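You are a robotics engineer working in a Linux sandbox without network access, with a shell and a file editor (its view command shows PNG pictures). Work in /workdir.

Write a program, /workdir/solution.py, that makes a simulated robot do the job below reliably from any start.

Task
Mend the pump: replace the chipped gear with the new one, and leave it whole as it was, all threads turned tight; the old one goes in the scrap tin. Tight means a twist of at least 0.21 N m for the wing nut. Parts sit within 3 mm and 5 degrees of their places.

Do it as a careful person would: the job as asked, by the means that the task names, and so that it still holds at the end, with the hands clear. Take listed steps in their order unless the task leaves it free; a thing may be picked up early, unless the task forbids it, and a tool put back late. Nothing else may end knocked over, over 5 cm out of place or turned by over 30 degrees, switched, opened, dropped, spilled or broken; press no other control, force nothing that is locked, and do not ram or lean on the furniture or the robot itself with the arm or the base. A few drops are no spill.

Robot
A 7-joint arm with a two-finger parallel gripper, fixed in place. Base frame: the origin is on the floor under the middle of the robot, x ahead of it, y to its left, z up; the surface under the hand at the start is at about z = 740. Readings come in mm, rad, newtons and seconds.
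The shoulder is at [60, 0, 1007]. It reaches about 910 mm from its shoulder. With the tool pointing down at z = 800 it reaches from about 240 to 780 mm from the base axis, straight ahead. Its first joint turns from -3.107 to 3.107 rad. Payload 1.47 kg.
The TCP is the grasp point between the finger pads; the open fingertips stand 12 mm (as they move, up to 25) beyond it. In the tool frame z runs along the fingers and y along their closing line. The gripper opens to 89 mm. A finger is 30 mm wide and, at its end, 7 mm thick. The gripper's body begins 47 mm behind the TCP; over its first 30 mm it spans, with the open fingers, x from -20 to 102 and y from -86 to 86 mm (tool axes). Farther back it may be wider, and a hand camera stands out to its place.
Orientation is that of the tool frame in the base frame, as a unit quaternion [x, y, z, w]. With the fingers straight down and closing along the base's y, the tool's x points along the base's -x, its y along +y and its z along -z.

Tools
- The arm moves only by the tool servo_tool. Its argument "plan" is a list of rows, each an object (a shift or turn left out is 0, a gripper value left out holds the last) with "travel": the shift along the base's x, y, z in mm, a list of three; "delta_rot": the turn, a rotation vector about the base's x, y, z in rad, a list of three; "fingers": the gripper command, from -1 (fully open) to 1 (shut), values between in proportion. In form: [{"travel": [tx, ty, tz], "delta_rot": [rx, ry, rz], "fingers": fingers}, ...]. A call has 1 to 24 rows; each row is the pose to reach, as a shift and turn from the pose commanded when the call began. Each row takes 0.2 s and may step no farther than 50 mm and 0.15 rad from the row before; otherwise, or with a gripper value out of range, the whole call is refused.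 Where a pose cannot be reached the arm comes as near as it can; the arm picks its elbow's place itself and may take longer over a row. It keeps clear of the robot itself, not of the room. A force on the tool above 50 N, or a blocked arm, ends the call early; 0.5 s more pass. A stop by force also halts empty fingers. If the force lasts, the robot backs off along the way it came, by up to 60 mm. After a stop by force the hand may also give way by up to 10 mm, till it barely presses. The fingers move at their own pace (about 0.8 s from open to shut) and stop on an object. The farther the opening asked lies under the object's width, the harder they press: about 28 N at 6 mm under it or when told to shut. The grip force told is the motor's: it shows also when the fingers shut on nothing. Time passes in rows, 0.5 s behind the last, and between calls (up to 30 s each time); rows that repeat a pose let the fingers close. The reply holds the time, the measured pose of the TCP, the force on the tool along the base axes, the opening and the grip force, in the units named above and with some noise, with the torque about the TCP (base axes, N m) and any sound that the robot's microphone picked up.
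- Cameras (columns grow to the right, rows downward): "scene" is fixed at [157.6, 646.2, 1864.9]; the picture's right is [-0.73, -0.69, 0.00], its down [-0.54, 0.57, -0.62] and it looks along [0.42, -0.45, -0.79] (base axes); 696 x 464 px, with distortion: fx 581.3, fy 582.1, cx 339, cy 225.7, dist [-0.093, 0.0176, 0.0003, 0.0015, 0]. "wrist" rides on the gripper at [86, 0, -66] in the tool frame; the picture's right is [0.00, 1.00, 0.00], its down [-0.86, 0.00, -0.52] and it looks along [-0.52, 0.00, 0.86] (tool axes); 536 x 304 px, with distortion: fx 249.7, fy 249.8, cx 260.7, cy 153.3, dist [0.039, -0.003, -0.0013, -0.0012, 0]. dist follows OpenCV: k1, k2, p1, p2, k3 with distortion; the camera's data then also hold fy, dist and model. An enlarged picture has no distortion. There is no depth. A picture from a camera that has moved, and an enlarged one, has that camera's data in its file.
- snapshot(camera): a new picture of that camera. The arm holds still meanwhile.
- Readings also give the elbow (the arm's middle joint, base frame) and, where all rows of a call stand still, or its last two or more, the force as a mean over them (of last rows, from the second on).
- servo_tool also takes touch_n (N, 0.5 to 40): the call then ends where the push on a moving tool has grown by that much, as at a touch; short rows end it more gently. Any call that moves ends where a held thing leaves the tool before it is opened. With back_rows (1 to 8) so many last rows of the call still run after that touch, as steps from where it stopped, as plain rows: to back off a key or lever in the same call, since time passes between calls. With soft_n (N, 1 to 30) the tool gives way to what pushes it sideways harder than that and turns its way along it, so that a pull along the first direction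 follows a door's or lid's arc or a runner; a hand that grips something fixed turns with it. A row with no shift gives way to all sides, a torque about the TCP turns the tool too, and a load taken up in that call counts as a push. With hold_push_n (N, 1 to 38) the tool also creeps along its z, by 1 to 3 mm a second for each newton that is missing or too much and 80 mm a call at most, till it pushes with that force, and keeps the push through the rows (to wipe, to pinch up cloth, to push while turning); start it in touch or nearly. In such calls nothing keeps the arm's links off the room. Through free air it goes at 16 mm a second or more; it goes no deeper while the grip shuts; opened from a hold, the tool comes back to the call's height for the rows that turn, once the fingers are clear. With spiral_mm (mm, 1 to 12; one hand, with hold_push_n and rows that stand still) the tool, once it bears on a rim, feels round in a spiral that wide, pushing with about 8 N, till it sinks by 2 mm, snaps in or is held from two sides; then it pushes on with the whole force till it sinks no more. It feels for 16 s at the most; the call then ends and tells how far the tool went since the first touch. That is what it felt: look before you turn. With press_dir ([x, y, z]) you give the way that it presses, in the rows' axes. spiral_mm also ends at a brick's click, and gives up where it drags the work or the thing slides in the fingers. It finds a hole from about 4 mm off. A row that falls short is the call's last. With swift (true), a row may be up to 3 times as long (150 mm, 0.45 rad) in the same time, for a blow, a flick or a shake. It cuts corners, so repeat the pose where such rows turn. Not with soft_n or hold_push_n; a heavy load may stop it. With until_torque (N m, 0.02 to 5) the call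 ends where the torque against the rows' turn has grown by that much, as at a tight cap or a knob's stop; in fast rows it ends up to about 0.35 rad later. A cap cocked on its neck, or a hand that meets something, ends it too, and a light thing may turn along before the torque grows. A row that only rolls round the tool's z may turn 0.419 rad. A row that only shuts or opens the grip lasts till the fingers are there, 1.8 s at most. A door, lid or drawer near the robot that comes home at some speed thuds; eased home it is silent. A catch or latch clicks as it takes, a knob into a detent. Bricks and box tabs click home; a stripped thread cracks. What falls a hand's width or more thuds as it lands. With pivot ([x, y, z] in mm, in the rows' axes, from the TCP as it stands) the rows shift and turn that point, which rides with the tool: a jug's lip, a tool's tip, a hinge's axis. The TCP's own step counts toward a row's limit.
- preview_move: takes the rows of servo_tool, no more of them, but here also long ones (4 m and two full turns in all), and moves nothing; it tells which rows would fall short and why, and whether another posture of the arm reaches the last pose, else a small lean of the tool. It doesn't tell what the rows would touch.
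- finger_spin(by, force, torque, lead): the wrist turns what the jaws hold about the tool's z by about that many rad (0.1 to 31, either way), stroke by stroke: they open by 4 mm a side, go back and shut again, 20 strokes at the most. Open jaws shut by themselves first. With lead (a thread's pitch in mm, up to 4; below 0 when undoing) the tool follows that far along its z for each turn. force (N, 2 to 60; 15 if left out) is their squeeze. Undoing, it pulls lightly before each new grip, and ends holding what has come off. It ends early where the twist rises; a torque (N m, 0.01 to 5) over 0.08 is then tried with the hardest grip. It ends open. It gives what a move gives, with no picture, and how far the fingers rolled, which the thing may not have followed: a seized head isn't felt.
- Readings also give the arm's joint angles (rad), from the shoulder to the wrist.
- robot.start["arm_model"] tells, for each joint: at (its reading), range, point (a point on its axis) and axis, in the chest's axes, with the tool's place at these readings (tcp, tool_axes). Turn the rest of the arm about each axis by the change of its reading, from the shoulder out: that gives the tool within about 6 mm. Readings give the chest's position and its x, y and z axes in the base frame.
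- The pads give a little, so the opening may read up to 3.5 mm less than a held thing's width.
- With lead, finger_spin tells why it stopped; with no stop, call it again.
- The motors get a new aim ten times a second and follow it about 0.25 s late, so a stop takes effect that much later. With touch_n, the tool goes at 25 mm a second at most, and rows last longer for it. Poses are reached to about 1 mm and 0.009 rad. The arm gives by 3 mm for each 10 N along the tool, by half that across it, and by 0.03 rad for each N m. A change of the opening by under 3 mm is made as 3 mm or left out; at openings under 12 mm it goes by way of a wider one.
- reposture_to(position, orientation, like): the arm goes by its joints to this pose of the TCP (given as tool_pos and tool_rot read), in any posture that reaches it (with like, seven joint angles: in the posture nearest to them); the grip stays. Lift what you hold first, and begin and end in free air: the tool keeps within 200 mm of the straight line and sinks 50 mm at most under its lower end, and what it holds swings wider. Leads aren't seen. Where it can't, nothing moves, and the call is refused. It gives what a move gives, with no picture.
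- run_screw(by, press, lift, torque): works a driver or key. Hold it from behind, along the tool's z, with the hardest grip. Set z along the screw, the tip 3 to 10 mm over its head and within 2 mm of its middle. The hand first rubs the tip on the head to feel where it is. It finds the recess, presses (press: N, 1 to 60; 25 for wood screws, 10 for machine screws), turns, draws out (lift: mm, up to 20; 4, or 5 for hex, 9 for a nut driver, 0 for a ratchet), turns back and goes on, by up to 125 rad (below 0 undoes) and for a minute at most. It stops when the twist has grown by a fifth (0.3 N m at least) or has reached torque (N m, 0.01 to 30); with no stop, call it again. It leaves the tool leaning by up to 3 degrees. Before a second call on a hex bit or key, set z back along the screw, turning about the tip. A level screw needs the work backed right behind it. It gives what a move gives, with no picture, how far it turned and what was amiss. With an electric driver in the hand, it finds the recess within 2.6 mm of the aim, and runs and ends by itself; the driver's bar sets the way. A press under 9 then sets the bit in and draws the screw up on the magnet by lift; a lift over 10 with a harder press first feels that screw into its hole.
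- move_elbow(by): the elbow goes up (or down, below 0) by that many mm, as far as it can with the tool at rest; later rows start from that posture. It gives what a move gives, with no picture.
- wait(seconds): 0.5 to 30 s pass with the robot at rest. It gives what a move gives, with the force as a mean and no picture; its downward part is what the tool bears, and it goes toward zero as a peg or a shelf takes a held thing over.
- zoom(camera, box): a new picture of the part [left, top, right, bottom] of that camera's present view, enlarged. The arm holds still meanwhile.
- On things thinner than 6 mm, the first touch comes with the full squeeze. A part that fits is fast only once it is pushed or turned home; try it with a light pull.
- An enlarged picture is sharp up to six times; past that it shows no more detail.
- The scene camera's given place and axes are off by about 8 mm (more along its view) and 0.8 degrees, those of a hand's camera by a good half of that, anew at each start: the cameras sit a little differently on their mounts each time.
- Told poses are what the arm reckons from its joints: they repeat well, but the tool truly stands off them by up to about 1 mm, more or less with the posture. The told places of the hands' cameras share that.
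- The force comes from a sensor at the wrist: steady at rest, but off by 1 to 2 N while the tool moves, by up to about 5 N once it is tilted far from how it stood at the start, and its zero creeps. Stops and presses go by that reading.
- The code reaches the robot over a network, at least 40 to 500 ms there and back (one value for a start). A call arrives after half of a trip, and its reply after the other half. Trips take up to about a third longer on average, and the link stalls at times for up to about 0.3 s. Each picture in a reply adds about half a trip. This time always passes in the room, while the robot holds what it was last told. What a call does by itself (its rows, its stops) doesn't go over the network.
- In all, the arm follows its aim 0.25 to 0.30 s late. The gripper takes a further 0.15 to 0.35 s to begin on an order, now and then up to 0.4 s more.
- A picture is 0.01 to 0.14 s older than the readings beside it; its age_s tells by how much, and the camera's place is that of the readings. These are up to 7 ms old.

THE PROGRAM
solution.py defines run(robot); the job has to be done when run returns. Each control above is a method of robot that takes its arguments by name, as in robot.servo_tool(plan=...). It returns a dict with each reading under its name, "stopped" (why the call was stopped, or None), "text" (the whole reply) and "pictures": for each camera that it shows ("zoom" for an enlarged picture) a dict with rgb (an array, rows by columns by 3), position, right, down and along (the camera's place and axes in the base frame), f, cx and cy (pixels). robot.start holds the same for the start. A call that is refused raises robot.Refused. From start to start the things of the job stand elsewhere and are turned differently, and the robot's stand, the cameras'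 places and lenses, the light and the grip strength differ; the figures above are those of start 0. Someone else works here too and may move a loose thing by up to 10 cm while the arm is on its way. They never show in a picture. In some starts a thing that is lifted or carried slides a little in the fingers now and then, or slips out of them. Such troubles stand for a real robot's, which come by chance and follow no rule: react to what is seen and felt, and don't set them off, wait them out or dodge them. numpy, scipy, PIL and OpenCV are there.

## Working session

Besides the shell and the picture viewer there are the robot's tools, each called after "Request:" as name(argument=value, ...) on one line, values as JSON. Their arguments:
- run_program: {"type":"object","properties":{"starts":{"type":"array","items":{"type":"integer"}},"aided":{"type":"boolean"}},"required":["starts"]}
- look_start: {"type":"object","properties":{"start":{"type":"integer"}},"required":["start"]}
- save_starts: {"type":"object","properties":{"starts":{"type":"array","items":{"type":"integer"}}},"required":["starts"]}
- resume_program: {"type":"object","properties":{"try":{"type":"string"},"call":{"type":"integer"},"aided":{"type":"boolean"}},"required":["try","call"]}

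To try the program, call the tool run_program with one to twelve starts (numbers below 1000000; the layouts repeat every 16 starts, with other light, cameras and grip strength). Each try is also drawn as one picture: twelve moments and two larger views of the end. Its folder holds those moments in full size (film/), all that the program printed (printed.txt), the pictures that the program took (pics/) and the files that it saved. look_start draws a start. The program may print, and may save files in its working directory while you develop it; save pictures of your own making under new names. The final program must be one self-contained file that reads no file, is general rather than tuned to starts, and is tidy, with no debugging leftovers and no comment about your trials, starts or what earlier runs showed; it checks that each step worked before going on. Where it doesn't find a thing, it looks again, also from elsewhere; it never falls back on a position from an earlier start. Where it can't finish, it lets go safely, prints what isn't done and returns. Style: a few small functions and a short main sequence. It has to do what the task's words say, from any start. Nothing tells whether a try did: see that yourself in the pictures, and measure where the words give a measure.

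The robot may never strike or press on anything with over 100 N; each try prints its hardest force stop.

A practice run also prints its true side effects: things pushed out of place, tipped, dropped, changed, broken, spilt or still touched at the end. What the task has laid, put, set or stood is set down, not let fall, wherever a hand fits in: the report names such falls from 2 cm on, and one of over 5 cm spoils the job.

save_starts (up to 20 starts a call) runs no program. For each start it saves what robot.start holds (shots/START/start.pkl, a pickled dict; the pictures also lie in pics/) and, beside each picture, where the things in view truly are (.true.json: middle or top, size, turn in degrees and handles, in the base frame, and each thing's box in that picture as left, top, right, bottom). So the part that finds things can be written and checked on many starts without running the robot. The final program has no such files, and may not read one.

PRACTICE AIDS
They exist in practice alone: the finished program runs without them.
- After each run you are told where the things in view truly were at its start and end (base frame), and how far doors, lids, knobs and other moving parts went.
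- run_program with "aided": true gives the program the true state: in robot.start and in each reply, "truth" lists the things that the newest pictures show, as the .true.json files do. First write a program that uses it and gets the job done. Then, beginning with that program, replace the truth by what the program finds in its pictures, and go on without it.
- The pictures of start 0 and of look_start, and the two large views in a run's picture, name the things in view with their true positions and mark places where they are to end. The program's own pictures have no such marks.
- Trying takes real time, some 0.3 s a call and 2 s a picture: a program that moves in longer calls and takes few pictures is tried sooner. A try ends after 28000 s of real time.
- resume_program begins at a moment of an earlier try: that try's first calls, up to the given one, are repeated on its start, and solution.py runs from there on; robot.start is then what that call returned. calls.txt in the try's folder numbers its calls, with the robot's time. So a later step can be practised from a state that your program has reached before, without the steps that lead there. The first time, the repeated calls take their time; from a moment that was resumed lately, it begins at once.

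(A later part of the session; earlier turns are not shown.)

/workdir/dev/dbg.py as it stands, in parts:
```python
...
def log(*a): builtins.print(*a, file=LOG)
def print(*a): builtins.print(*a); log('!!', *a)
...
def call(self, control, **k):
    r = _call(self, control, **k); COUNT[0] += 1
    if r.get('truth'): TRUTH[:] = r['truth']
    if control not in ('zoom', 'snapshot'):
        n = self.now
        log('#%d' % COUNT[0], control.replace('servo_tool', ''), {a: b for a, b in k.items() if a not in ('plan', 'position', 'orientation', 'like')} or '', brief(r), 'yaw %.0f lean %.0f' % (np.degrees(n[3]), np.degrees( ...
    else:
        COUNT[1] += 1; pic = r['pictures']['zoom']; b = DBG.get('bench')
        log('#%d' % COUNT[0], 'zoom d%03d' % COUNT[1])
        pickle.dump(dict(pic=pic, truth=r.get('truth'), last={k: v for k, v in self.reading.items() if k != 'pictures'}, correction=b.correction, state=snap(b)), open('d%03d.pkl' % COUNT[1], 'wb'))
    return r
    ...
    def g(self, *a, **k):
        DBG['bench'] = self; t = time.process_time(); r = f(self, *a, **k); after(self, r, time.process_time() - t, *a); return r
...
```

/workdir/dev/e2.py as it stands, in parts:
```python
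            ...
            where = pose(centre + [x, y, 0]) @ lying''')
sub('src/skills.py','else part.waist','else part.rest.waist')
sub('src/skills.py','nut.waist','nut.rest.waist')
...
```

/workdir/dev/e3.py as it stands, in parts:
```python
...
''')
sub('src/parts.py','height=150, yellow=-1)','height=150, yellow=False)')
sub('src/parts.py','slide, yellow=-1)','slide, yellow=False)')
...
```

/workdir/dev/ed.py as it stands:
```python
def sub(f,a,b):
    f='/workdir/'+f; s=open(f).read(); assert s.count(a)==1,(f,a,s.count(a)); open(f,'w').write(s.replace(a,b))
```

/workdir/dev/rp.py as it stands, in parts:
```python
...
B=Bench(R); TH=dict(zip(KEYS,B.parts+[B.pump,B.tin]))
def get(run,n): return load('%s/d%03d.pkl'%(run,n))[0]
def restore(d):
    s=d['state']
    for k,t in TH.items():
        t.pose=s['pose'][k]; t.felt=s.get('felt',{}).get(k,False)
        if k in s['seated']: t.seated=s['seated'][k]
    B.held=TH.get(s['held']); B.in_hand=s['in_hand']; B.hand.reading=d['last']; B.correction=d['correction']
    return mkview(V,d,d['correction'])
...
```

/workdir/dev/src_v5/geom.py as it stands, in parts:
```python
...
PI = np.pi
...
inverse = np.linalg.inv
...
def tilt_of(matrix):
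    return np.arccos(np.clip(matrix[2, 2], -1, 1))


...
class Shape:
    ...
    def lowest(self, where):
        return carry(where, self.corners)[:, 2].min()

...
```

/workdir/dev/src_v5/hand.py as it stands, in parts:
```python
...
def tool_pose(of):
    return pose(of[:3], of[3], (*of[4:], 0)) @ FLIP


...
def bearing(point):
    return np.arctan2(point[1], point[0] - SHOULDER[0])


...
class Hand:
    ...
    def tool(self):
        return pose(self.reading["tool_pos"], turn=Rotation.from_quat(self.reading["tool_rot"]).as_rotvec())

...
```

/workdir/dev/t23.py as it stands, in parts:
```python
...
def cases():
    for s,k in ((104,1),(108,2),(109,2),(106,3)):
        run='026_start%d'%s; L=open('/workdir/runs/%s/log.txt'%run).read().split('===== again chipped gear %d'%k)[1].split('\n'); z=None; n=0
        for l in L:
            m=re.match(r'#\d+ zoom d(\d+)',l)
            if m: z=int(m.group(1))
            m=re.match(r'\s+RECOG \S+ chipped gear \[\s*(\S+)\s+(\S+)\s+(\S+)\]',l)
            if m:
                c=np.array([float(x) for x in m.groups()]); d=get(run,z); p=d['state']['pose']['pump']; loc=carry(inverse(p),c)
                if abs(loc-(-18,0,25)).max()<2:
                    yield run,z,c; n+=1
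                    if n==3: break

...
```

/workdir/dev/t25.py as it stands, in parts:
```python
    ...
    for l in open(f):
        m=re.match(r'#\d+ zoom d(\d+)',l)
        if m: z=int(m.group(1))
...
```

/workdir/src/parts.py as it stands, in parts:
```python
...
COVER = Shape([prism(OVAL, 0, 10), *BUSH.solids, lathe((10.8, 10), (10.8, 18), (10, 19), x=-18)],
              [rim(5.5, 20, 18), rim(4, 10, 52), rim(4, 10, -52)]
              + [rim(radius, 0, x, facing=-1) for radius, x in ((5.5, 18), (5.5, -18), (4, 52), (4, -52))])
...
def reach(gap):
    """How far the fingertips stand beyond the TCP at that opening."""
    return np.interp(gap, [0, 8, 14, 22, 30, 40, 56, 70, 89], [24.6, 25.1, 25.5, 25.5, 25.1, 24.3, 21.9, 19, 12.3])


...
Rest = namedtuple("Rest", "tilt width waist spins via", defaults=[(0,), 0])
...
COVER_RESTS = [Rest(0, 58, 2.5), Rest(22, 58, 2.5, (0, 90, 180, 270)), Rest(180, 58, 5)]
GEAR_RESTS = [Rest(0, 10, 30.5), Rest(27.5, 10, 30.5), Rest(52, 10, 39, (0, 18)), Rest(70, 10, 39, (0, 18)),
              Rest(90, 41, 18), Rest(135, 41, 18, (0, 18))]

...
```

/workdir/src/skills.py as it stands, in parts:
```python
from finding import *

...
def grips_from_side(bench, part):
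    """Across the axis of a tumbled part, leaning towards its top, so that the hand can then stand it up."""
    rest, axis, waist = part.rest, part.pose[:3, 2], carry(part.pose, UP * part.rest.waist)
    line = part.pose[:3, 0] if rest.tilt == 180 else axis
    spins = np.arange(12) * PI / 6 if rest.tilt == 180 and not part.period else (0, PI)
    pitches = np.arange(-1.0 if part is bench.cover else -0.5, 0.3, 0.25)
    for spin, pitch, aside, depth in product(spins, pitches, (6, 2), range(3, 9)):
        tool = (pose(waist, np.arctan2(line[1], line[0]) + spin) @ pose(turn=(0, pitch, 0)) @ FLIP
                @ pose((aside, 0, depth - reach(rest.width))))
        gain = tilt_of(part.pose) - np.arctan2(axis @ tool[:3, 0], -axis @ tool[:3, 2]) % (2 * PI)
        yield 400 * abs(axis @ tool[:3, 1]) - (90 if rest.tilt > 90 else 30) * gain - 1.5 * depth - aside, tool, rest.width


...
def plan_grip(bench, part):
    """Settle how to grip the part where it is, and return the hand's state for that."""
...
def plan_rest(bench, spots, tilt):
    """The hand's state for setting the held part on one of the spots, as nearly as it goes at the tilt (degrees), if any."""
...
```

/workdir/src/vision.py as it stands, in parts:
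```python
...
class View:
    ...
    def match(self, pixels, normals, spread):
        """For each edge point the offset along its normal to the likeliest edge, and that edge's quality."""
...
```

View /workdir/dev/m1.png

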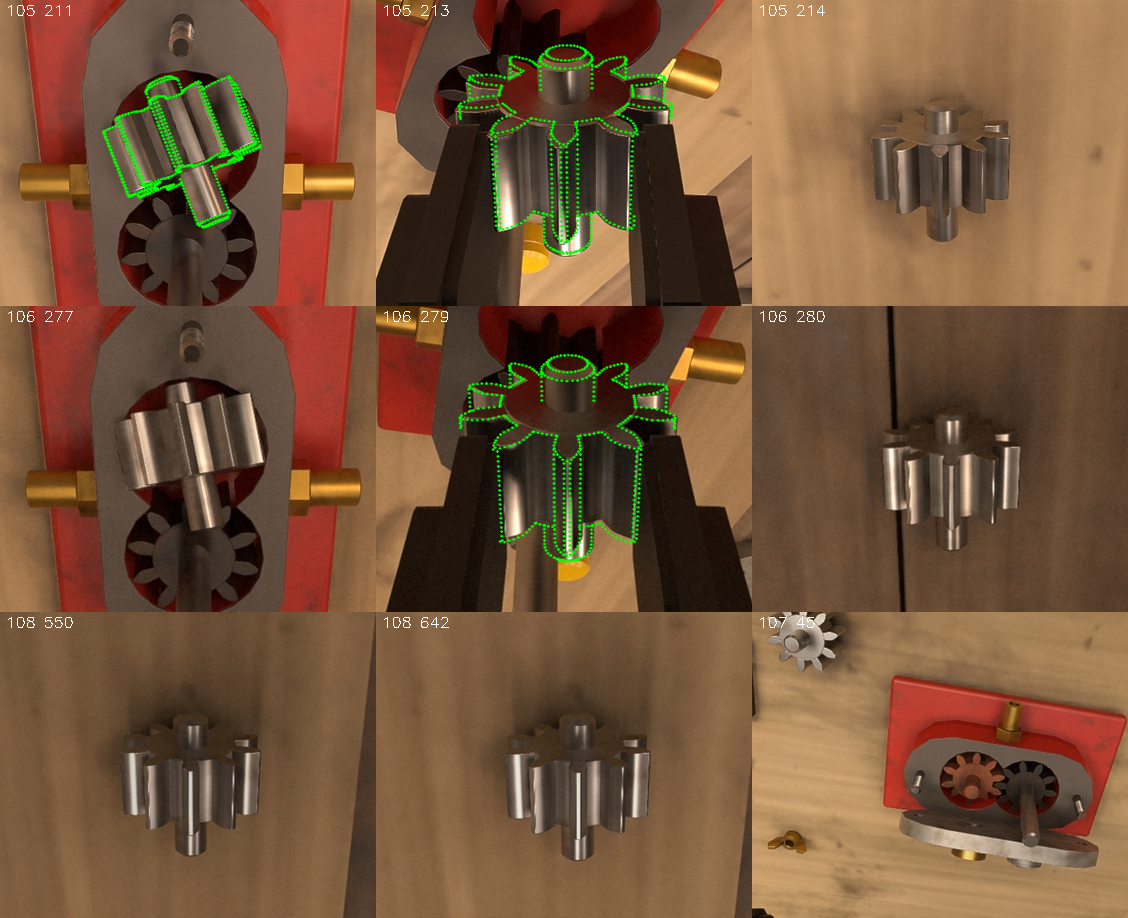

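```bash
cd /workdir/dev; export PYTHONDONTWRITEBYTECODE=1; cat > t9.py <<'E'
from ed import sub
sub('src/parts.py','''GEAR_RESTS = [Rest(0, 10, 30.5), Rest(27.5, 10, 30.5), Rest(52, 10, 39, (0, 18)), Rest(70, 10, 39, (0, 18)),
              Rest(90, 41, 18), Rest(135, 41, 18, (0, 18))]''','''GEAR_RESTS = [Rest(0, 10, 30.5), Rest(27.5, 10, 30.5, (0, 18)), Rest(52, 10, 39, (0, 18)), Rest(70, 10, 39, (0, 18)),
              Rest(90, 41, 18, (0, 18)), Rest(135, 41, 18, (0, 18))]''')
sub('src/skills.py','''    pitches = np.arange(-1.0 if part is bench.cover else -0.5, 0.3, 0.25)
''','''    pitches = np.arange(-0.5, 1.3 if part is bench.cover else 0.3, 0.25)
''')
sub('src/skills.py','''        gain = tilt_of(part.pose) - np.arctan2(axis @ tool[:3, 0], -axis @ tool[:3, 2]) % (2 * PI)
''','''        left = np.arctan2(axis @ tool[:3, 0], -axis @ tool[:3, 2])      # only the long cover can be turned either way
        gain = tilt_of(part.pose) - (abs(left) if part is bench.cover else left % (2 * PI))
''')
E
python t9.py; cat > t26.py <<'E'
from rp import *
exec(open('/workdir/src/skills.py').read().replace('from finding import *',''))
for run,n in (('028_start105',None),):
    import re
    z=None; L=open('/workdir/runs/%s/log.txt'%run).read().split('\n')
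    for i,l in enumerate(L):
        m=re.match(r'#\d+ zoom d(\d+)',l)
        if m: z=int(m.group(1))
        if 'GRIP proper w 58' in l and 'lean 29' in l:
            restore(get(run,z)); c=B.cover; B.tried=[]; B.charts=[]
            t=time.time(); g=plan_grip(B,c); B.held=c; B.in_hand=inverse(tool_pose(g))@c.pose
            r=plan_rest(B,[np.array([389,334,748.])],0)
            print(z,'lean %.0f'%np.degrees(np.hypot(*g[4:])),'twist %.0f'%np.degrees(g[3]-bearing(g)+PI),(inverse(c.pose)@tool_pose(g)@[0,0,reach(58),1]).round(),'-> lean %.0f twist %.0f tilt %.0f low %.0f'%(np.degrees(np.hypot(*r[4:])),np.degrees(r[3]-bearing(r)+PI),np.degrees(tilt_of(tool_pose(r)@B.in_hand)),COVER.lowest(tool_pose(r)@B.in_hand)-748),'%.1fs'%(time.time()-t))
E
python t26.py
```

```text
59 lean 57 twist 46 [10.  0.  4.  1.] -> lean 58 twist 102 tilt 63 low 1 0.1s
65 lean 43 twist 16 [-10.   0.   7.   1.] -> lean 57 twist 102 tilt 80 low -0 0.1s
71 lean 72 twist 74 [-10.   0.   2.   1.] -> lean 52 twist 103 tilt 57 low -0 0.1s
78 lean 72 twist -36 [ 9. -0.  2.  1.] -> lean 51 twist 102 tilt 57 low -0 0.1s
99 lean 57 twist 46 [-10.  -0.   5.   1.] -> lean 56 twist 102 tilt 69 low -0 0.1s
120 lean 57 twist 45 [10. -0.  4.  1.] -> lean 57 twist 102 tilt 63 low 0 0.1s
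126 lean 43 twist 5 [10.  0.  7.  1.] -> lean 57 twist 102 tilt 80 low -0 0.1s
132 lean 72 twist 75 [-10.   0.   2.   1.] -> lean 52 twist 102 tilt 57 low -0 0.1s
139 lean 72 twist 36 [-9.  0.  2.  1.] -> lean 51 twist 102 tilt 57 low -0 0.1s
```

```bash
cd /workdir; sed -i 's/np.arange(-0.5, 1.3 if part is bench.cover/np.arange(-0.5, 1.1 if part is bench.cover/' src/skills.py; dev/mk.sh dev/dbg.py; rm -rf runs/01[0-9]_*/d*.pkl runs/023_*/d*.pkl runs/024_*/d*.pkl
```

```text
1465 solution.py
```

Request:
run_program(starts=[110,111,112,113,114,115,116,117,118,119,120,121], aided=true)

```text
start 110: the program ran to its end; ended at 1481 s after 750 calls; force stops 0; side effects: none; picture: runs/029_start110/film.png
truly, at the start (base frame, mm): new gear middle [452.0, -38.0, 761.0], turned 100.0 degrees; pump cover middle [585.0, 130.0, 804.0], turned -90.0 degrees; belt pulley middle [585.0, 148.0, 828.0], turned -90.0 degrees; wing nut middle [585.0, 182.0, 813.0], turned -90.0 degrees; wing nut middle [585.0, 78.0, 813.0], turned -90.0 degrees; yellow shaft cap middle [585.0, 148.0, 851.0], turned -90.0 degrees; tin top [690.0, -120.0, 756.0], turned -90.0 degrees
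truly, at the end (base frame, mm): pump cover middle [585.0, 131.0, 804.0], turned -90.0 degrees; belt pulley middle [585.0, 149.0, 828.0], turned -131.0 degrees; wing nut middle [585.0, 183.0, 813.0], turned -129.0 degrees; wing nut middle [585.0, 79.0, 813.0], turned 176.0 degrees; yellow shaft cap middle [585.0, 149.0, 851.0], turned -101.0 degrees; chipped gear middle [690.0, -119.0, 778.0], turned -72.0 degrees; tin top [690.0, -119.0, 756.0], turned -90.0 degrees; pump body middle [585.0, 131.0, 784.0], turned -90.0 degrees; pump parts board middle [625.0, 131.0, 751.0], turned -90.0 degrees; gear pump leaflet middle [895.0, 130.0, 873.0], turned -90.0 degrees
Setback: the wing nut slipped out of the fingers.
Setback: the pulley slipped out of the fingers.
Setback: the pulley slipped out of the fingers.
Setback: the pulley isn't to be seen.
The pump is mended.

start 111: the program ran to its end; ended at 1078 s after 454 calls; force stops 0; side effects: none; picture: runs/029_start111/film.png
truly, at the start (base frame, mm): new gear middle [531.0, 35.0, 773.0], turned -4.0 degrees; pump cover middle [585.0, 280.0, 804.0], turned -90.0 degrees; belt pulley middle [585.0, 298.0, 828.0], turned -90.0 degrees; wing nut middle [585.0, 332.0, 813.0], turned -90.0 degrees; wing nut middle [585.0, 228.0, 813.0], turned -90.0 degrees; yellow shaft cap middle [585.0, 298.0, 851.0], turned -90.0 degrees; tin top [690.0, 30.0, 756.0], turned -90.0 degrees; pump body middle [585.0, 280.0, 784.0], turned -90.0 degrees; pump parts board middle [625.0, 280.0, 751.0], turned -90.0 degrees
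truly, at the end (base frame, mm): pump cover middle [584.0, 280.0, 804.0], turned -90.0 degrees; belt pulley middle [584.0, 298.0, 828.0], turned -91.0 degrees; wing nut middle [584.0, 332.0, 813.0], turned -123.0 degrees; wing nut middle [584.0, 228.0, 813.0], turned 58.0 degrees; yellow shaft cap middle [584.0, 298.0, 851.0], turned -91.0 degrees; chipped gear middle [691.0, 30.0, 778.0], turned -72.0 degrees; tin top [690.0, 30.0, 756.0], turned -90.0 degrees; pump body middle [584.0, 280.0, 784.0], turned -90.0 degrees; pump parts board middle [625.0, 280.0, 751.0], turned -90.0 degrees; gear pump leaflet middle [895.0, 280.0, 873.0], turned -90.0 degrees
The pump is mended.

start 112: the program ran to its end; ended at 1099 s after 457 calls; force stops 0; side effects: none; picture: runs/029_start112/film.png
truly, at the start (base frame, mm): new gear middle [545.0, -81.0, 774.0], turned -129.0 degrees; pump cover middle [585.0, 180.0, 804.0], turned -90.0 degrees; belt pulley middle [585.0, 198.0, 828.0], turned -90.0 degrees; wing nut middle [585.0, 232.0, 813.0], turned -90.0 degrees; wing nut middle [585.0, 128.0, 813.0], turned -90.0 degrees; yellow shaft cap middle [585.0, 198.0, 851.0], turned -90.0 degrees; tin top [690.0, -70.0, 756.0], turned -90.0 degrees; pump body middle [585.0, 180.0, 784.0], turned -90.0 degrees; pump parts board middle [625.0, 180.0, 751.0], turned -90.0 degrees
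truly, at the end (base frame, mm): pump cover middle [584.0, 181.0, 804.0], turned -90.0 degrees; belt pulley middle [584.0, 198.0, 828.0], turned -90.0 degrees; wing nut middle [584.0, 232.0, 813.0], turned -126.0 degrees; wing nut middle [583.0, 128.0, 813.0], turned 52.0 degrees; yellow shaft cap middle [584.0, 198.0, 851.0], turned -89.0 degrees; chipped gear middle [690.0, -69.0, 778.0], turned -72.0 degrees; tin top [690.0, -70.0, 756.0], turned -90.0 degrees; pump body middle [584.0, 180.0, 784.0], turned -90.0 degrees; pump parts board middle [625.0, 180.0, 751.0], turned -90.0 degrees; gear pump leaflet middle [893.0, 167.0, 873.0], turned -90.0 degrees
The pump is mended.

start 113: the program ran to its end; ended at 1037 s after 468 calls; force stops 0; side effects: none; picture: runs/029_start113/film.png
truly, at the start (base frame, mm): new gear middle [553.0, 68.0, 773.0], turned 121.0 degrees; pump cover middle [635.0, 230.0, 804.0], turned -90.0 degrees; belt pulley middle [635.0, 248.0, 828.0], turned -90.0 degrees; wing nut middle [635.0, 282.0, 813.0], turned -90.0 degrees; wing nut middle [635.0, 178.0, 813.0], turned -90.0 degrees; yellow shaft cap middle [635.0, 248.0, 851.0], turned -90.0 degrees; tin top [740.0, -20.0, 756.0], turned -90.0 degrees
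truly, at the end (base frame, mm): pump cover middle [636.0, 231.0, 804.0], turned -90.0 degrees; belt pulley middle [636.0, 249.0, 828.0], turned -90.0 degrees; wing nut middle [635.0, 282.0, 813.0], turned 157.0 degrees; wing nut middle [635.0, 178.0, 813.0], turned 54.0 degrees; yellow shaft cap middle [635.0, 248.0, 851.0], turned -90.0 degrees; chipped gear middle [740.0, -19.0, 778.0], turned -73.0 degrees; tin top [740.0, -20.0, 756.0], turned -90.0 degrees; pump body middle [635.0, 230.0, 784.0], turned -90.0 degrees; pump parts board middle [675.0, 230.0, 751.0], turned -90.0 degrees; gear pump leaflet middle [948.0, 263.0, 873.0], turned -89.0 degrees
Setback: the wing nut has moved.
The pump is mended.

start 114: the program ran to its end; ended at 975 s after 465 calls; force stops 0; side effects: none; picture: runs/029_start114/film.png
truly, at the start (base frame, mm): new gear middle [559.0, 151.0, 774.0], turned 44.0 degrees; pump cover middle [585.0, 280.0, 804.0], turned -90.0 degrees; belt pulley middle [585.0, 298.0, 828.0], turned -90.0 degrees; wing nut middle [585.0, 332.0, 813.0], turned -90.0 degrees; wing nut middle [585.0, 228.0, 813.0], turned -90.0 degrees; yellow shaft cap middle [585.0, 298.0, 851.0], turned -90.0 degrees; tin top [645.0, 37.0, 756.0], turned 86.0 degrees; scrap tin middle [645.0, 37.0, 767.0], turned 86.0 degrees
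truly, at the end (base frame, mm): pump cover middle [585.0, 280.0, 804.0], turned -91.0 degrees; belt pulley middle [585.0, 298.0, 828.0], turned -92.0 degrees; wing nut middle [585.0, 332.0, 813.0], turned -127.0 degrees; wing nut middle [583.0, 228.0, 813.0], turned 49.0 degrees; yellow shaft cap middle [585.0, 298.0, 851.0], turned -89.0 degrees; chipped gear middle [645.0, 39.0, 778.0], turned -72.0 degrees; tin top [646.0, 38.0, 756.0], turned 86.0 degrees; pump body middle [584.0, 280.0, 784.0], turned -91.0 degrees; pump parts board middle [626.0, 281.0, 751.0], turned -90.0 degrees; gear pump leaflet middle [895.0, 276.0, 873.0], turned -90.0 degrees; scrap tin middle [646.0, 38.0, 767.0], turned 86.0 degrees
The pump is mended.

start 115: the program ran to its end; ended at 1080 s after 530 calls; force stops 0; side effects: none; picture: runs/029_start115/film.png
truly, at the start (base frame, mm): new gear middle [493.0, -83.0, 774.0], turned -66.0 degrees; pump cover middle [585.0, 180.0, 804.0], turned -90.0 degrees; belt pulley middle [585.0, 198.0, 828.0], turned -90.0 degrees; wing nut middle [585.0, 232.0, 813.0], turned -90.0 degrees; wing nut middle [585.0, 128.0, 813.0], turned -90.0 degrees; yellow shaft cap middle [585.0, 198.0, 851.0], turned -90.0 degrees; tin top [690.0, -70.0, 756.0], turned -90.0 degrees; scrap tin middle [690.0, -70.0, 767.0], turned -90.0 degrees; pump body middle [585.0, 180.0, 784.0], turned -90.0 degrees; pump parts board middle [625.0, 180.0, 751.0], turned -90.0 degrees
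truly, at the end (base frame, mm): pump cover middle [585.0, 181.0, 804.0], turned -90.0 degrees; belt pulley middle [585.0, 199.0, 828.0], turned -89.0 degrees; wing nut middle [585.0, 233.0, 813.0], turned -130.0 degrees; wing nut middle [585.0, 129.0, 813.0], turned 52.0 degrees; yellow shaft cap middle [585.0, 198.0, 851.0], turned -90.0 degrees; chipped gear middle [690.0, -70.0, 778.0], turned 17.0 degrees; tin top [690.0, -70.0, 756.0], turned -90.0 degrees; pump body middle [585.0, 181.0, 784.0], turned -90.0 degrees; pump parts board middle [625.0, 180.0, 751.0], turned -90.0 degrees; gear pump leaflet middle [895.0, 180.0, 873.0], turned -90.0 degrees
Setback: the chipped gear slipped out of the fingers.
The pump is mended.

start 116: the program ran to its end; ended at 955 s after 462 calls; force stops 0; side effects: none; picture: runs/029_start116/film.png
truly, at the start (base frame, mm): new gear middle [517.0, -2.0, 774.0], turned -36.0 degrees; pump cover middle [585.0, 280.0, 804.0], turned -90.0 degrees; belt pulley middle [585.0, 298.0, 828.0], turned -90.0 degrees; wing nut middle [585.0, 332.0, 813.0], turned -90.0 degrees; wing nut middle [585.0, 228.0, 813.0], turned -90.0 degrees; yellow shaft cap middle [585.0, 298.0, 851.0], turned -90.0 degrees; tin top [690.0, 30.0, 756.0], turned -90.0 degrees; pump body middle [585.0, 280.0, 784.0], turned -90.0 degrees
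truly, at the end (base frame, mm): pump cover middle [585.0, 280.0, 804.0], turned -90.0 degrees; belt pulley middle [585.0, 298.0, 828.0], turned -90.0 degrees; wing nut middle [585.0, 332.0, 813.0], turned -125.0 degrees; wing nut middle [585.0, 228.0, 813.0], turned 52.0 degrees; yellow shaft cap middle [585.0, 298.0, 851.0], turned -90.0 degrees; chipped gear middle [690.0, 31.0, 778.0], turned -73.0 degrees; tin top [690.0, 30.0, 756.0], turned -90.0 degrees; pump body middle [585.0, 280.0, 784.0], turned -90.0 degrees; pump parts board middle [625.0, 280.0, 751.0], turned -90.0 degrees; gear pump leaflet middle [900.0, 280.0, 873.0], turned -90.0 degrees
The pump is mended.

start 117: the program ran to its end; ended at 1013 s after 477 calls; force stops 0; side effects: none; picture: runs/029_start117/film.png
truly, at the start (base frame, mm): new gear middle [535.0, -93.0, 774.0], turned -109.0 degrees; pump cover middle [585.0, 180.0, 804.0], turned -90.0 degrees; belt pulley middle [585.0, 198.0, 828.0], turned -90.0 degrees; wing nut middle [585.0, 232.0, 813.0], turned -90.0 degrees; wing nut middle [585.0, 128.0, 813.0], turned -90.0 degrees; yellow shaft cap middle [585.0, 198.0, 851.0], turned -90.0 degrees; tin top [690.0, -70.0, 756.0], turned -90.0 degrees; pump body middle [585.0, 180.0, 784.0], turned -90.0 degrees; pump parts board middle [625.0, 180.0, 751.0], turned -90.0 degrees
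truly, at the end (base frame, mm): pump cover middle [584.0, 181.0, 804.0], turned -91.0 degrees; belt pulley middle [584.0, 198.0, 828.0], turned -89.0 degrees; wing nut middle [584.0, 232.0, 813.0], turned -127.0 degrees; wing nut middle [584.0, 128.0, 813.0], turned 52.0 degrees; yellow shaft cap middle [584.0, 198.0, 851.0], turned -93.0 degrees; chipped gear middle [690.0, -69.0, 778.0], turned -73.0 degrees; tin top [690.0, -70.0, 756.0], turned -90.0 degrees; pump body middle [584.0, 180.0, 784.0], turned -90.0 degrees; pump parts board middle [625.0, 180.0, 751.0], turned -90.0 degrees; gear pump leaflet middle [895.0, 180.0, 873.0], turned -90.0 degrees
The pump is mended.

start 118: the program ran to its end; ended at 2322 s after 1671 calls; force stops 0; side effects: none; picture: runs/029_start118/film.png
truly, at the start (base frame, mm): new gear middle [584.0, -37.0, 774.0], turned 54.0 degrees; pump cover middle [685.0, 230.0, 804.0], turned -90.0 degrees; belt pulley middle [685.0, 248.0, 828.0], turned -90.0 degrees; wing nut middle [685.0, 282.0, 813.0], turned -90.0 degrees; wing nut middle [685.0, 178.0, 813.0], turned -90.0 degrees; yellow shaft cap middle [685.0, 248.0, 851.0], turned -90.0 degrees; tin top [790.0, -20.0, 756.0], turned -90.0 degrees; pump body middle [685.0, 230.0, 784.0], turned -90.0 degrees; pump parts board middle [725.0, 230.0, 751.0], turned -90.0 degrees
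truly, at the end (base frame, mm): drive gear middle [684.0, 248.0, 809.0], turned -89.0 degrees; new gear middle [584.0, -37.0, 774.0], turned 54.0 degrees; pump cover middle [685.0, 230.0, 804.0], turned -90.0 degrees; belt pulley middle [495.0, 148.0, 754.0], turned -90.0 degrees; wing nut middle [637.0, 172.0, 773.0], turned -74.0 degrees; wing nut middle [685.0, 178.0, 813.0], turned -90.0 degrees; yellow shaft cap middle [514.0, 259.0, 748.0], turned -90.0 degrees; tin top [790.0, -20.0, 756.0], turned -90.0 degrees; pump body middle [685.0, 230.0, 784.0], turned -90.0 degrees
Setback: the wing nut slipped out of the fingers.
Setback: the wing nut isn't to be seen.
Setback: the wing nut isn't to be seen.
Setback: the wing nut isn't to be seen.
Setback: the wing nut isn't to be seen.
Setback: the wing nut isn't to be seen.
Setback: the wing nut isn't to be seen.
Setback: the wing nut isn't to be seen.
Setback: the wing nut isn't to be seen.
Setback: the wing nut isn't to be seen.
Setback: the wing nut isn't to be seen.
Setback: the wing nut isn't to be seen.
Setback: the wing nut isn't to be seen.
Setback: the wing nut isn't to be seen.
Setback: the wing nut isn't to be seen.
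Setback: the wing nut isn't to be seen.
Not done: take off the wing nut, take off the wing nut, take off the cover, put the chipped gear in the tin, fit the new gear, fit the cover, fit the wing nut, fit the wing nut, fit the pulley, fit the shaft cap.

start 119: the program ran to its end; ended at 1071 s after 478 calls; force stops 0; side effects: none; picture: runs/029_start119/film.png
truly, at the start (base frame, mm): new gear middle [547.0, 6.0, 761.0], turned 9.0 degrees; pump cover middle [685.0, 230.0, 804.0], turned -90.0 degrees; belt pulley middle [685.0, 248.0, 828.0], turned -90.0 degrees; wing nut middle [685.0, 282.0, 813.0], turned -90.0 degrees; wing nut middle [685.0, 178.0, 813.0], turned -90.0 degrees; yellow shaft cap middle [685.0, 248.0, 851.0], turned -90.0 degrees; tin top [790.0, -20.0, 756.0], turned -90.0 degrees
truly, at the end (base frame, mm): pump cover middle [686.0, 230.0, 804.0], turned -90.0 degrees; belt pulley middle [686.0, 248.0, 828.0], turned -93.0 degrees; wing nut middle [685.0, 282.0, 813.0], turned 56.0 degrees; wing nut middle [685.0, 178.0, 813.0], turned 49.0 degrees; yellow shaft cap middle [685.0, 248.0, 851.0], turned -89.0 degrees; chipped gear middle [774.0, -19.0, 778.0], turned -72.0 degrees; tin top [790.0, -20.0, 756.0], turned -90.0 degrees; pump body middle [685.0, 230.0, 784.0], turned -90.0 degrees; pump parts board middle [725.0, 230.0, 751.0], turned -90.0 degrees
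The pump is mended.

start 120: the program ran to its end; ended at 971 s after 470 calls; force stops 0; side effects: none; picture: runs/029_start120/film.png
truly, at the start (base frame, mm): new gear middle [539.0, 5.0, 774.0], turned 38.0 degrees; pump cover middle [635.0, 280.0, 804.0], turned -90.0 degrees; belt pulley middle [635.0, 298.0, 828.0], turned -90.0 degrees; wing nut middle [635.0, 332.0, 813.0], turned -90.0 degrees; wing nut middle [635.0, 228.0, 813.0], turned -90.0 degrees; yellow shaft cap middle [635.0, 298.0, 851.0], turned -90.0 degrees; tin top [740.0, 30.0, 756.0], turned -90.0 degrees
truly, at the end (base frame, mm): pump cover middle [636.0, 280.0, 804.0], turned -90.0 degrees; belt pulley middle [636.0, 298.0, 828.0], turned -91.0 degrees; wing nut middle [636.0, 332.0, 813.0], turned -126.0 degrees; wing nut middle [635.0, 228.0, 813.0], turned 54.0 degrees; yellow shaft cap middle [636.0, 298.0, 851.0], turned -88.0 degrees; chipped gear middle [740.0, 31.0, 778.0], turned -73.0 degrees; tin top [740.0, 30.0, 756.0], turned -90.0 degrees; pump body middle [635.0, 280.0, 784.0], turned -90.0 degrees; pump parts board middle [675.0, 280.0, 751.0], turned -90.0 degrees
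The pump is mended.

start 121: the program ran to its end; ended at 1003 s after 483 calls; force stops 0; side effects: none; picture: runs/029_start121/film.png
truly, at the start (base frame, mm): new gear middle [511.0, -129.0, 774.0], turned -90.0 degrees; pump cover middle [585.0, 130.0, 804.0], turned -90.0 degrees; belt pulley middle [585.0, 148.0, 828.0], turned -90.0 degrees; wing nut middle [585.0, 182.0, 813.0], turned -90.0 degrees; wing nut middle [585.0, 78.0, 813.0], turned -90.0 degrees; yellow shaft cap middle [585.0, 148.0, 851.0], turned -90.0 degrees; tin top [690.0, -120.0, 756.0], turned -90.0 degrees; pump body middle [585.0, 130.0, 784.0], turned -90.0 degrees
truly, at the end (base frame, mm): pump cover middle [585.0, 131.0, 804.0], turned -90.0 degrees; belt pulley middle [585.0, 148.0, 828.0], turned -91.0 degrees; wing nut middle [585.0, 182.0, 813.0], turned -126.0 degrees; wing nut middle [585.0, 78.0, 813.0], turned 50.0 degrees; yellow shaft cap middle [585.0, 148.0, 851.0], turned -92.0 degrees; chipped gear middle [690.0, -120.0, 778.0], turned -72.0 degrees; tin top [690.0, -120.0, 756.0], turned -90.0 degrees; pump body middle [585.0, 130.0, 784.0], turned -90.0 degrees; pump parts board middle [625.0, 130.0, 751.0], turned -90.0 degrees; gear pump leaflet middle [895.0, 130.0, 873.0], turned -90.0 degrees
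The pump is mended.
```

```bash
cd /workdir; wc -l src/*.py solution.py; cat src/geom.py src/parts.py
```

```text
   251 src/finding.py
   171 src/geom.py
   143 src/hand.py
   146 src/job.py
    98 src/parts.py
   360 src/skills.py
   231 src/vision.py
  1465 solution.py
  2865 total
from collections import namedtuple
from contextlib import suppress
from copy import copy
from itertools import permutations, product

import cv2
import numpy as np
from scipy.spatial import ConvexHull, KDTree
from scipy.spatial.transform import Rotation

PI = np.pi
UP = np.array([0.0, 0.0, 1.0])
FLIP = np.diag([-1.0, 1.0, -1.0, 1.0])      # the tool with its fingers down and its camera towards the robot
inverse = np.linalg.inv


# ---------------------------------------------------------------- poses (4 x 4 matrices, mm and rad)

def pose(at=(0, 0, 0), yaw=0.0, turn=(0, 0, 0)):
    """Turned by yaw about z, then by the rotation vector turn, then shifted to at."""
    matrix = np.eye(4)
    matrix[:3, :3] = cv2.Rodrigues(np.array(turn, float))[0] @ cv2.Rodrigues(UP * yaw)[0]
    matrix[:3, 3] = at
    return matrix


def carry(matrix, points):
    return np.asarray(points, float) @ matrix[:3, :3].T + matrix[:3, 3]


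def nudged(matrix, change):
    """The pose shifted by change[:3] and turned about its own origin by change[3:]."""
    result = pose(matrix[:3, 3] + change[:3], turn=change[3:])
    result[:3, :3] = result[:3, :3] @ matrix[:3, :3]
    return result


def yaw_of(matrix):
    return np.arctan2(matrix[1, 0] - matrix[0, 1], matrix[0, 0] + matrix[1, 1])


def tilt_of(matrix):
    return np.arccos(np.clip(matrix[2, 2], -1, 1))


def wrap(angle, period=2 * PI):
    return (angle + period / 2) % period - period / 2


def unit(vector):
    return vector / (np.linalg.norm(vector, axis=-1, keepdims=True) + 1e-12)


def apart(a, b):
    """Level distance between two points."""
    return np.hypot(a[0] - b[0], a[1] - b[1])


# ---------------------------------------------------------------- shapes

def circle(radius, x=0.0, sides=32):
    angles = np.arange(sides) * 2 * PI / sides
    return np.c_[x + radius * np.cos(angles), radius * np.sin(angles)]


def mirrored(quarter):
    """A whole outline from its part in the first quadrant."""
    half = np.vstack([quarter, np.array(quarter)[::-1] * [-1, 1]])
    return np.vstack([half, -half])


def level(outline, z):
    return np.c_[outline, np.full(len(outline), float(z))]


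def prism(outline, low, high):
    return np.vstack([level(outline, low), level(outline, high)])


def lathe(*profile, x=0.0):
    """A convex turned solid from its (radius, height) pairs."""
    return np.vstack([level(circle(radius, x), z) for radius, z in profile])


def rim(radius, z, x=0.0, facing=1):
    """The edge of a bore in a face that looks up (1) or down (-1)."""
    return level(circle(radius, x), z), facing


def faces_of(corners):
    """The planes of a convex solid, and its edges: both ends and the normals of both faces."""
    hull = ConvexHull(corners)
    normals = hull.equations[:, :3]
    edges = [(*corners[np.delete(hull.simplices[face], k)], normals[face], normals[other])
             for face, neighbours in enumerate(hull.neighbors) for k, other in enumerate(neighbours)
             if other > face and normals[face] @ normals[other] < 0.9999]
    return np.unique(hull.equations.round(5), axis=0), edges


def sampled(edges, spacing):
    """Evenly spread along the edges: the point, the tangent and the normals of both faces."""
    return np.array([(a + (b - a) * (i + 0.5) / count, unit(b - a), left, right) for a, b, left, right in edges
                     for count in [max(1, round(np.linalg.norm(b - a) / spacing))] for i in range(count)])


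def flush(samples, planes):
    """Which edge samples vanish in a face of another solid."""
    depth = samples[:, 0] @ planes[:, :3].T + planes[:, 3]
    return (abs(depth.max(1)) < 0.01) & ((samples[:, 2:] * planes[depth.argmax(1), None, :3]).sum(2).max(1) > 0.9999)


class Shape:
    """Points along the edges of convex solids, and along rims drawn on their level faces."""

    def __init__(self, solids, rims=(), spacing=1.0):
        self.solids, self.rims = list(solids), list(rims)
        self.planes, edges = zip(*map(faces_of, self.solids))
        groups = [sampled(own, spacing) for own in edges]
        for k, other in permutations(range(len(groups)), 2):
            groups[k] = groups[k][~flush(groups[k], self.planes[other])]
        groups += [sampled([(a, b, UP * facing, UP * facing) for a, b in zip(ring, np.roll(ring, 1, axis=0))], spacing)
                   for ring, facing in self.rims]
        self.points, self.tangents, self.left, self.right = np.vstack(groups).transpose(1, 0, 2)
        bend = (self.left * self.right).sum(1)
        self.sharp = (bend < 0.8) | (bend > 0.99995)
        self.corners = np.vstack(self.solids)
        self.centre = (self.corners.min(0) + self.corners.max(0)) / 2
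        self.radius = np.linalg.norm(self.corners - self.centre, axis=1).max()

    def middle(self, where):
        return carry(where, self.centre)

    def lowest(self, where):
        return carry(where, self.corners)[:, 2].min()

    def highest(self, where):
        return carry(where, self.corners)[:, 2].max()

    def contains(self, points):
        return np.any([(points @ planes[:, :3].T + planes[:, 3] < 0).all(-1) for planes in self.planes], axis=0)

    def resting(self, tilt, spin, yaw):
        """The pose in which it lies on the plane z = 0, with its middle over the origin."""
        turned = pose(yaw=yaw) @ pose(yaw=spin, turn=(tilt, 0, 0))
        return pose(np.r_[-self.middle(turned)[:2], -self.lowest(turned)]) @ turned

    def hides(self, points, eye):
        """Which of the points lie behind this shape as seen from the eye, all in its own frame."""
        hidden = np.zeros(len(points), bool)
        for planes in self.planes:
            start = points @ planes[:, :3].T + planes[:, 3] + 0.12
            rate = planes[:, :3] @ eye + planes[:, 3] + 0.12 - start
            meet = -start / np.where(rate == 0, 1e-9, rate)
            hidden |= np.where(rate < 0, meet, 0).max(1) < np.where(rate < 0, 1, meet).min(1)
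        return hidden

    def outline(self, eye, most):
        """The edge points that show from the eye, with their tangents."""
        sight = unit(eye - self.points)
        left, right = (sight * self.left).sum(1), (sight * self.right).sum(1)
        drawn = np.flatnonzero(np.where(self.sharp, np.maximum(left, right) > 0, left * right < 0))
        drawn = drawn[np.linspace(0, len(drawn) - 1, min(most, len(drawn))).astype(int)]
        drawn = drawn[~self.hides(self.points[drawn], eye)]
        return self.points[drawn], self.tangents[drawn]


def joined(*placed, spacing=1.0):
    """One shape from (shape, pose) pairs."""
    solids = [carry(where, solid) for shape, where in placed for solid in shape.solids]
    rims = [(carry(where, ring), facing) for shape, where in placed for ring, facing in shape.rims]
    return Shape(solids, rims, spacing)
from geom import *


# ---------------------------------------------------------------- the things of the job (origin at the foot)

def arc(radius, x, y, degrees):
    return np.c_[x + radius * np.cos(np.radians(degrees)), y + radius * np.sin(np.radians(degrees))]


def teeth(low):
    flank = np.array([(12.5, 1.8), (16.5, 2.3), (18.5, 1.8), (20.8, 0.5)])
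    tooth = prism(np.vstack([flank, flank * [1, -1]]), low, 28)
    return [lathe((13, low), (13, 28))] + [carry(pose(yaw=k * PI / 5), tooth) for k in range(10)]


OVAL = mirrored(arc(29, 34, 0, [0, 30, 60, 90]))
WING = np.array([(x, y, z) for x, z in [(5, 9), (8.3, 17), (13, 18), (14.6, 13.2), (10.3, 5), (5.4, 3.5)]
                 for y in (-1.5, 1.5)])
CAP = Shape([lathe((10.5, 0), (10.9, 0.8), (10.9, 14.6), (9.2, 16))], [rim(9.15, 16), rim(5.3, 0, facing=-1)], 0.5)
PULLEY = Shape([lathe((11, 0), (11, 13)), lathe((28, 13), (28, 14), (20, 20)), lathe((20, 20), (28, 26), (28, 28))],
               [rim(5.3, 28), rim(5.3, 0, facing=-1)])
NUT = Shape([lathe((6.6, 0), (6.6, 9.1)), WING, WING * [-1, 1, 1]], [rim(3.6, 9.1), rim(3.6, 0, facing=-1)], 0.5)
BUSH = Shape([lathe((11, 10), (11, 20), x=18)])                         # brass, on the cover
COVER = Shape([prism(OVAL, 0, 10), *BUSH.solids, lathe((10.8, 10), (10.8, 18), (10, 19), x=-18)],
              [rim(5.5, 20, 18), rim(4, 10, 52), rim(4, 10, -52)]
              + [rim(radius, 0, x, facing=-1) for radius, x in ((5.5, 18), (5.5, -18), (4, 52), (4, -52))])
GEAR = Shape([*teeth(8), lathe((3.8, 0), (5, 1.2), (5, 42.8), (3.8, 44))])
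DRIVE = Shape(teeth(26))
PORTS = [carry(pose((0, 0, 26), turn=(PI / 2, 0, 0)), prism(outline, -end, end))
         for outline, end in ((circle(4.8), 51), (circle(8.5, sides=6), 35))]
BODY = Shape([prism(mirrored([(79.7, 49.7)]), 0.5, 9.5), prism(OVAL, 10, 42), *PORTS,
              lathe((5, 42), (5, 98.5), (3.5, 100), x=18), *[lathe((3, 42), (3, 63), (2, 64), x=x) for x in (52, -52)]],
             [(level(mirrored(arc(21.7, 18, 0, range(6, 147, 10))), 42), 1)], 1.5)
TIN = Shape([prism(mirrored(arc(9.8, 52.5, 37.5, [0, 22, 45, 68, 90])), 0, 30)], spacing=2)
FINGER = Shape([prism(mirrored([(15, 3.5)]) + [0, 3.5], -45, 0), prism(mirrored([(15, 7)]) + [0, 7], -60, -13)], spacing=9)


def reach(gap):
    """How far the fingertips stand beyond the TCP at that opening."""
    return np.interp(gap, [0, 8, 14, 22, 30, 40, 56, 70, 89], [24.6, 25.1, 25.5, 25.5, 25.1, 24.3, 21.9, 19, 12.3])


# A way to lie: tilted by that many degrees, after one of the spins about its own axis. The fingers then take it at
# the waist, that high over its foot, where it is that wide, and next set it down as nearly as they can at the tilt via.
Rest = namedtuple("Rest", "tilt width waist spins via", defaults=[(0,), 0])
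CAP_RESTS = [Rest(0, 21.6, 2.5), Rest(90, 21.6, 8), Rest(180, 21.6, 3.5)]
PULLEY_RESTS = [Rest(0, 56, 12), Rest(36, 56, 12), Rest(90, 56, 20.5), Rest(180, 56, 13.5)]
NUT_RESTS = [Rest(0, 3.2, 11.5), Rest(46, 14, 5.5, (67, -67)), Rest(90, 28.5, 13, (20, -20)),
             Rest(119, 29.2, 13, via=88), Rest(180, 13.5, 3.5)]
COVER_RESTS = [Rest(0, 58, 2.5), Rest(22, 58, 2.5, (0, 90, 180, 270)), Rest(180, 58, 5)]
GEAR_RESTS = [Rest(0, 10, 30.5), Rest(27.5, 10, 30.5, (0, 18)), Rest(52, 10, 39, (0, 18)), Rest(70, 10, 39, (0, 18)),
              Rest(90, 41, 18, (0, 18)), Rest(135, 41, 18, (0, 18))]


class Thing:
    """period: the turn after which it looks the same (0 if round); side and height: from where it is best seen
    (the hand's yaw on the pump's, and its height over the thing); yellow: whether its colour tells it;
    near: where to search for it; felt: whether it stands upright at a height that is known by touch."""

    def __init__(self, name, shape, period, rests=(Rest(0, 0, 0),), side=PI, height=150, yellow=False):
        self.name, self.shape, self.period, self.rests = name, shape, period, rests
        self.side, self.height, self.yellow = side, height, yellow
        self.pose, self.near, self.felt = None, None, False
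        self.lyings = [shape.resting(*np.radians([rest.tilt, spin]), yaw) for rest in rests for spin in rest.spins
                       for yaw in np.arange(0, 2 * PI if rest.tilt % 180 else period + 0.01, PI / 20)]

    @property
    def middle(self):
        return self.shape.middle(self.pose)

    def alike(self, where, other):
        """Of the poses in which it looks as it does at where, the nearest to the other."""
        spin = yaw_of(inverse(where) @ other)
        return where @ pose(yaw=spin - (wrap(spin, self.period) if self.period else 0))


class Part(Thing):
    """seat: its place on the pump; slide: how far it must rise from there to be free; belly: the height of its
    widest part; width: that of the last grip on it; rough: whether that grip was only to fetch it."""

    def __init__(self, name, shape, period, rests, seat, slide, belly, yellow=False):
        super().__init__(name, shape, period, rests, side=PI * (seat[0] >= 0), yellow=yellow)
        self.seat, self.slide, self.belly = pose(seat), slide, belly
        self.seated, self.width, self.rough = True, None, False

    @property
    def rest(self):
        return min(self.rests, key=lambda rest: abs(np.radians(rest.tilt) - tilt_of(self.pose)))

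    @property
    def tumbled(self):
        return self.rest.tilt > 40

    def reversed(self, where):
        """The pose in which it would look much the same, end for end, or None if it can't rest so."""
        if any(abs(np.radians(180 - rest.tilt) - tilt_of(where)) < 0.2 for rest in self.rests):
            return where @ pose(UP * 2 * self.belly, turn=(PI, 0, 0))
        return None
```

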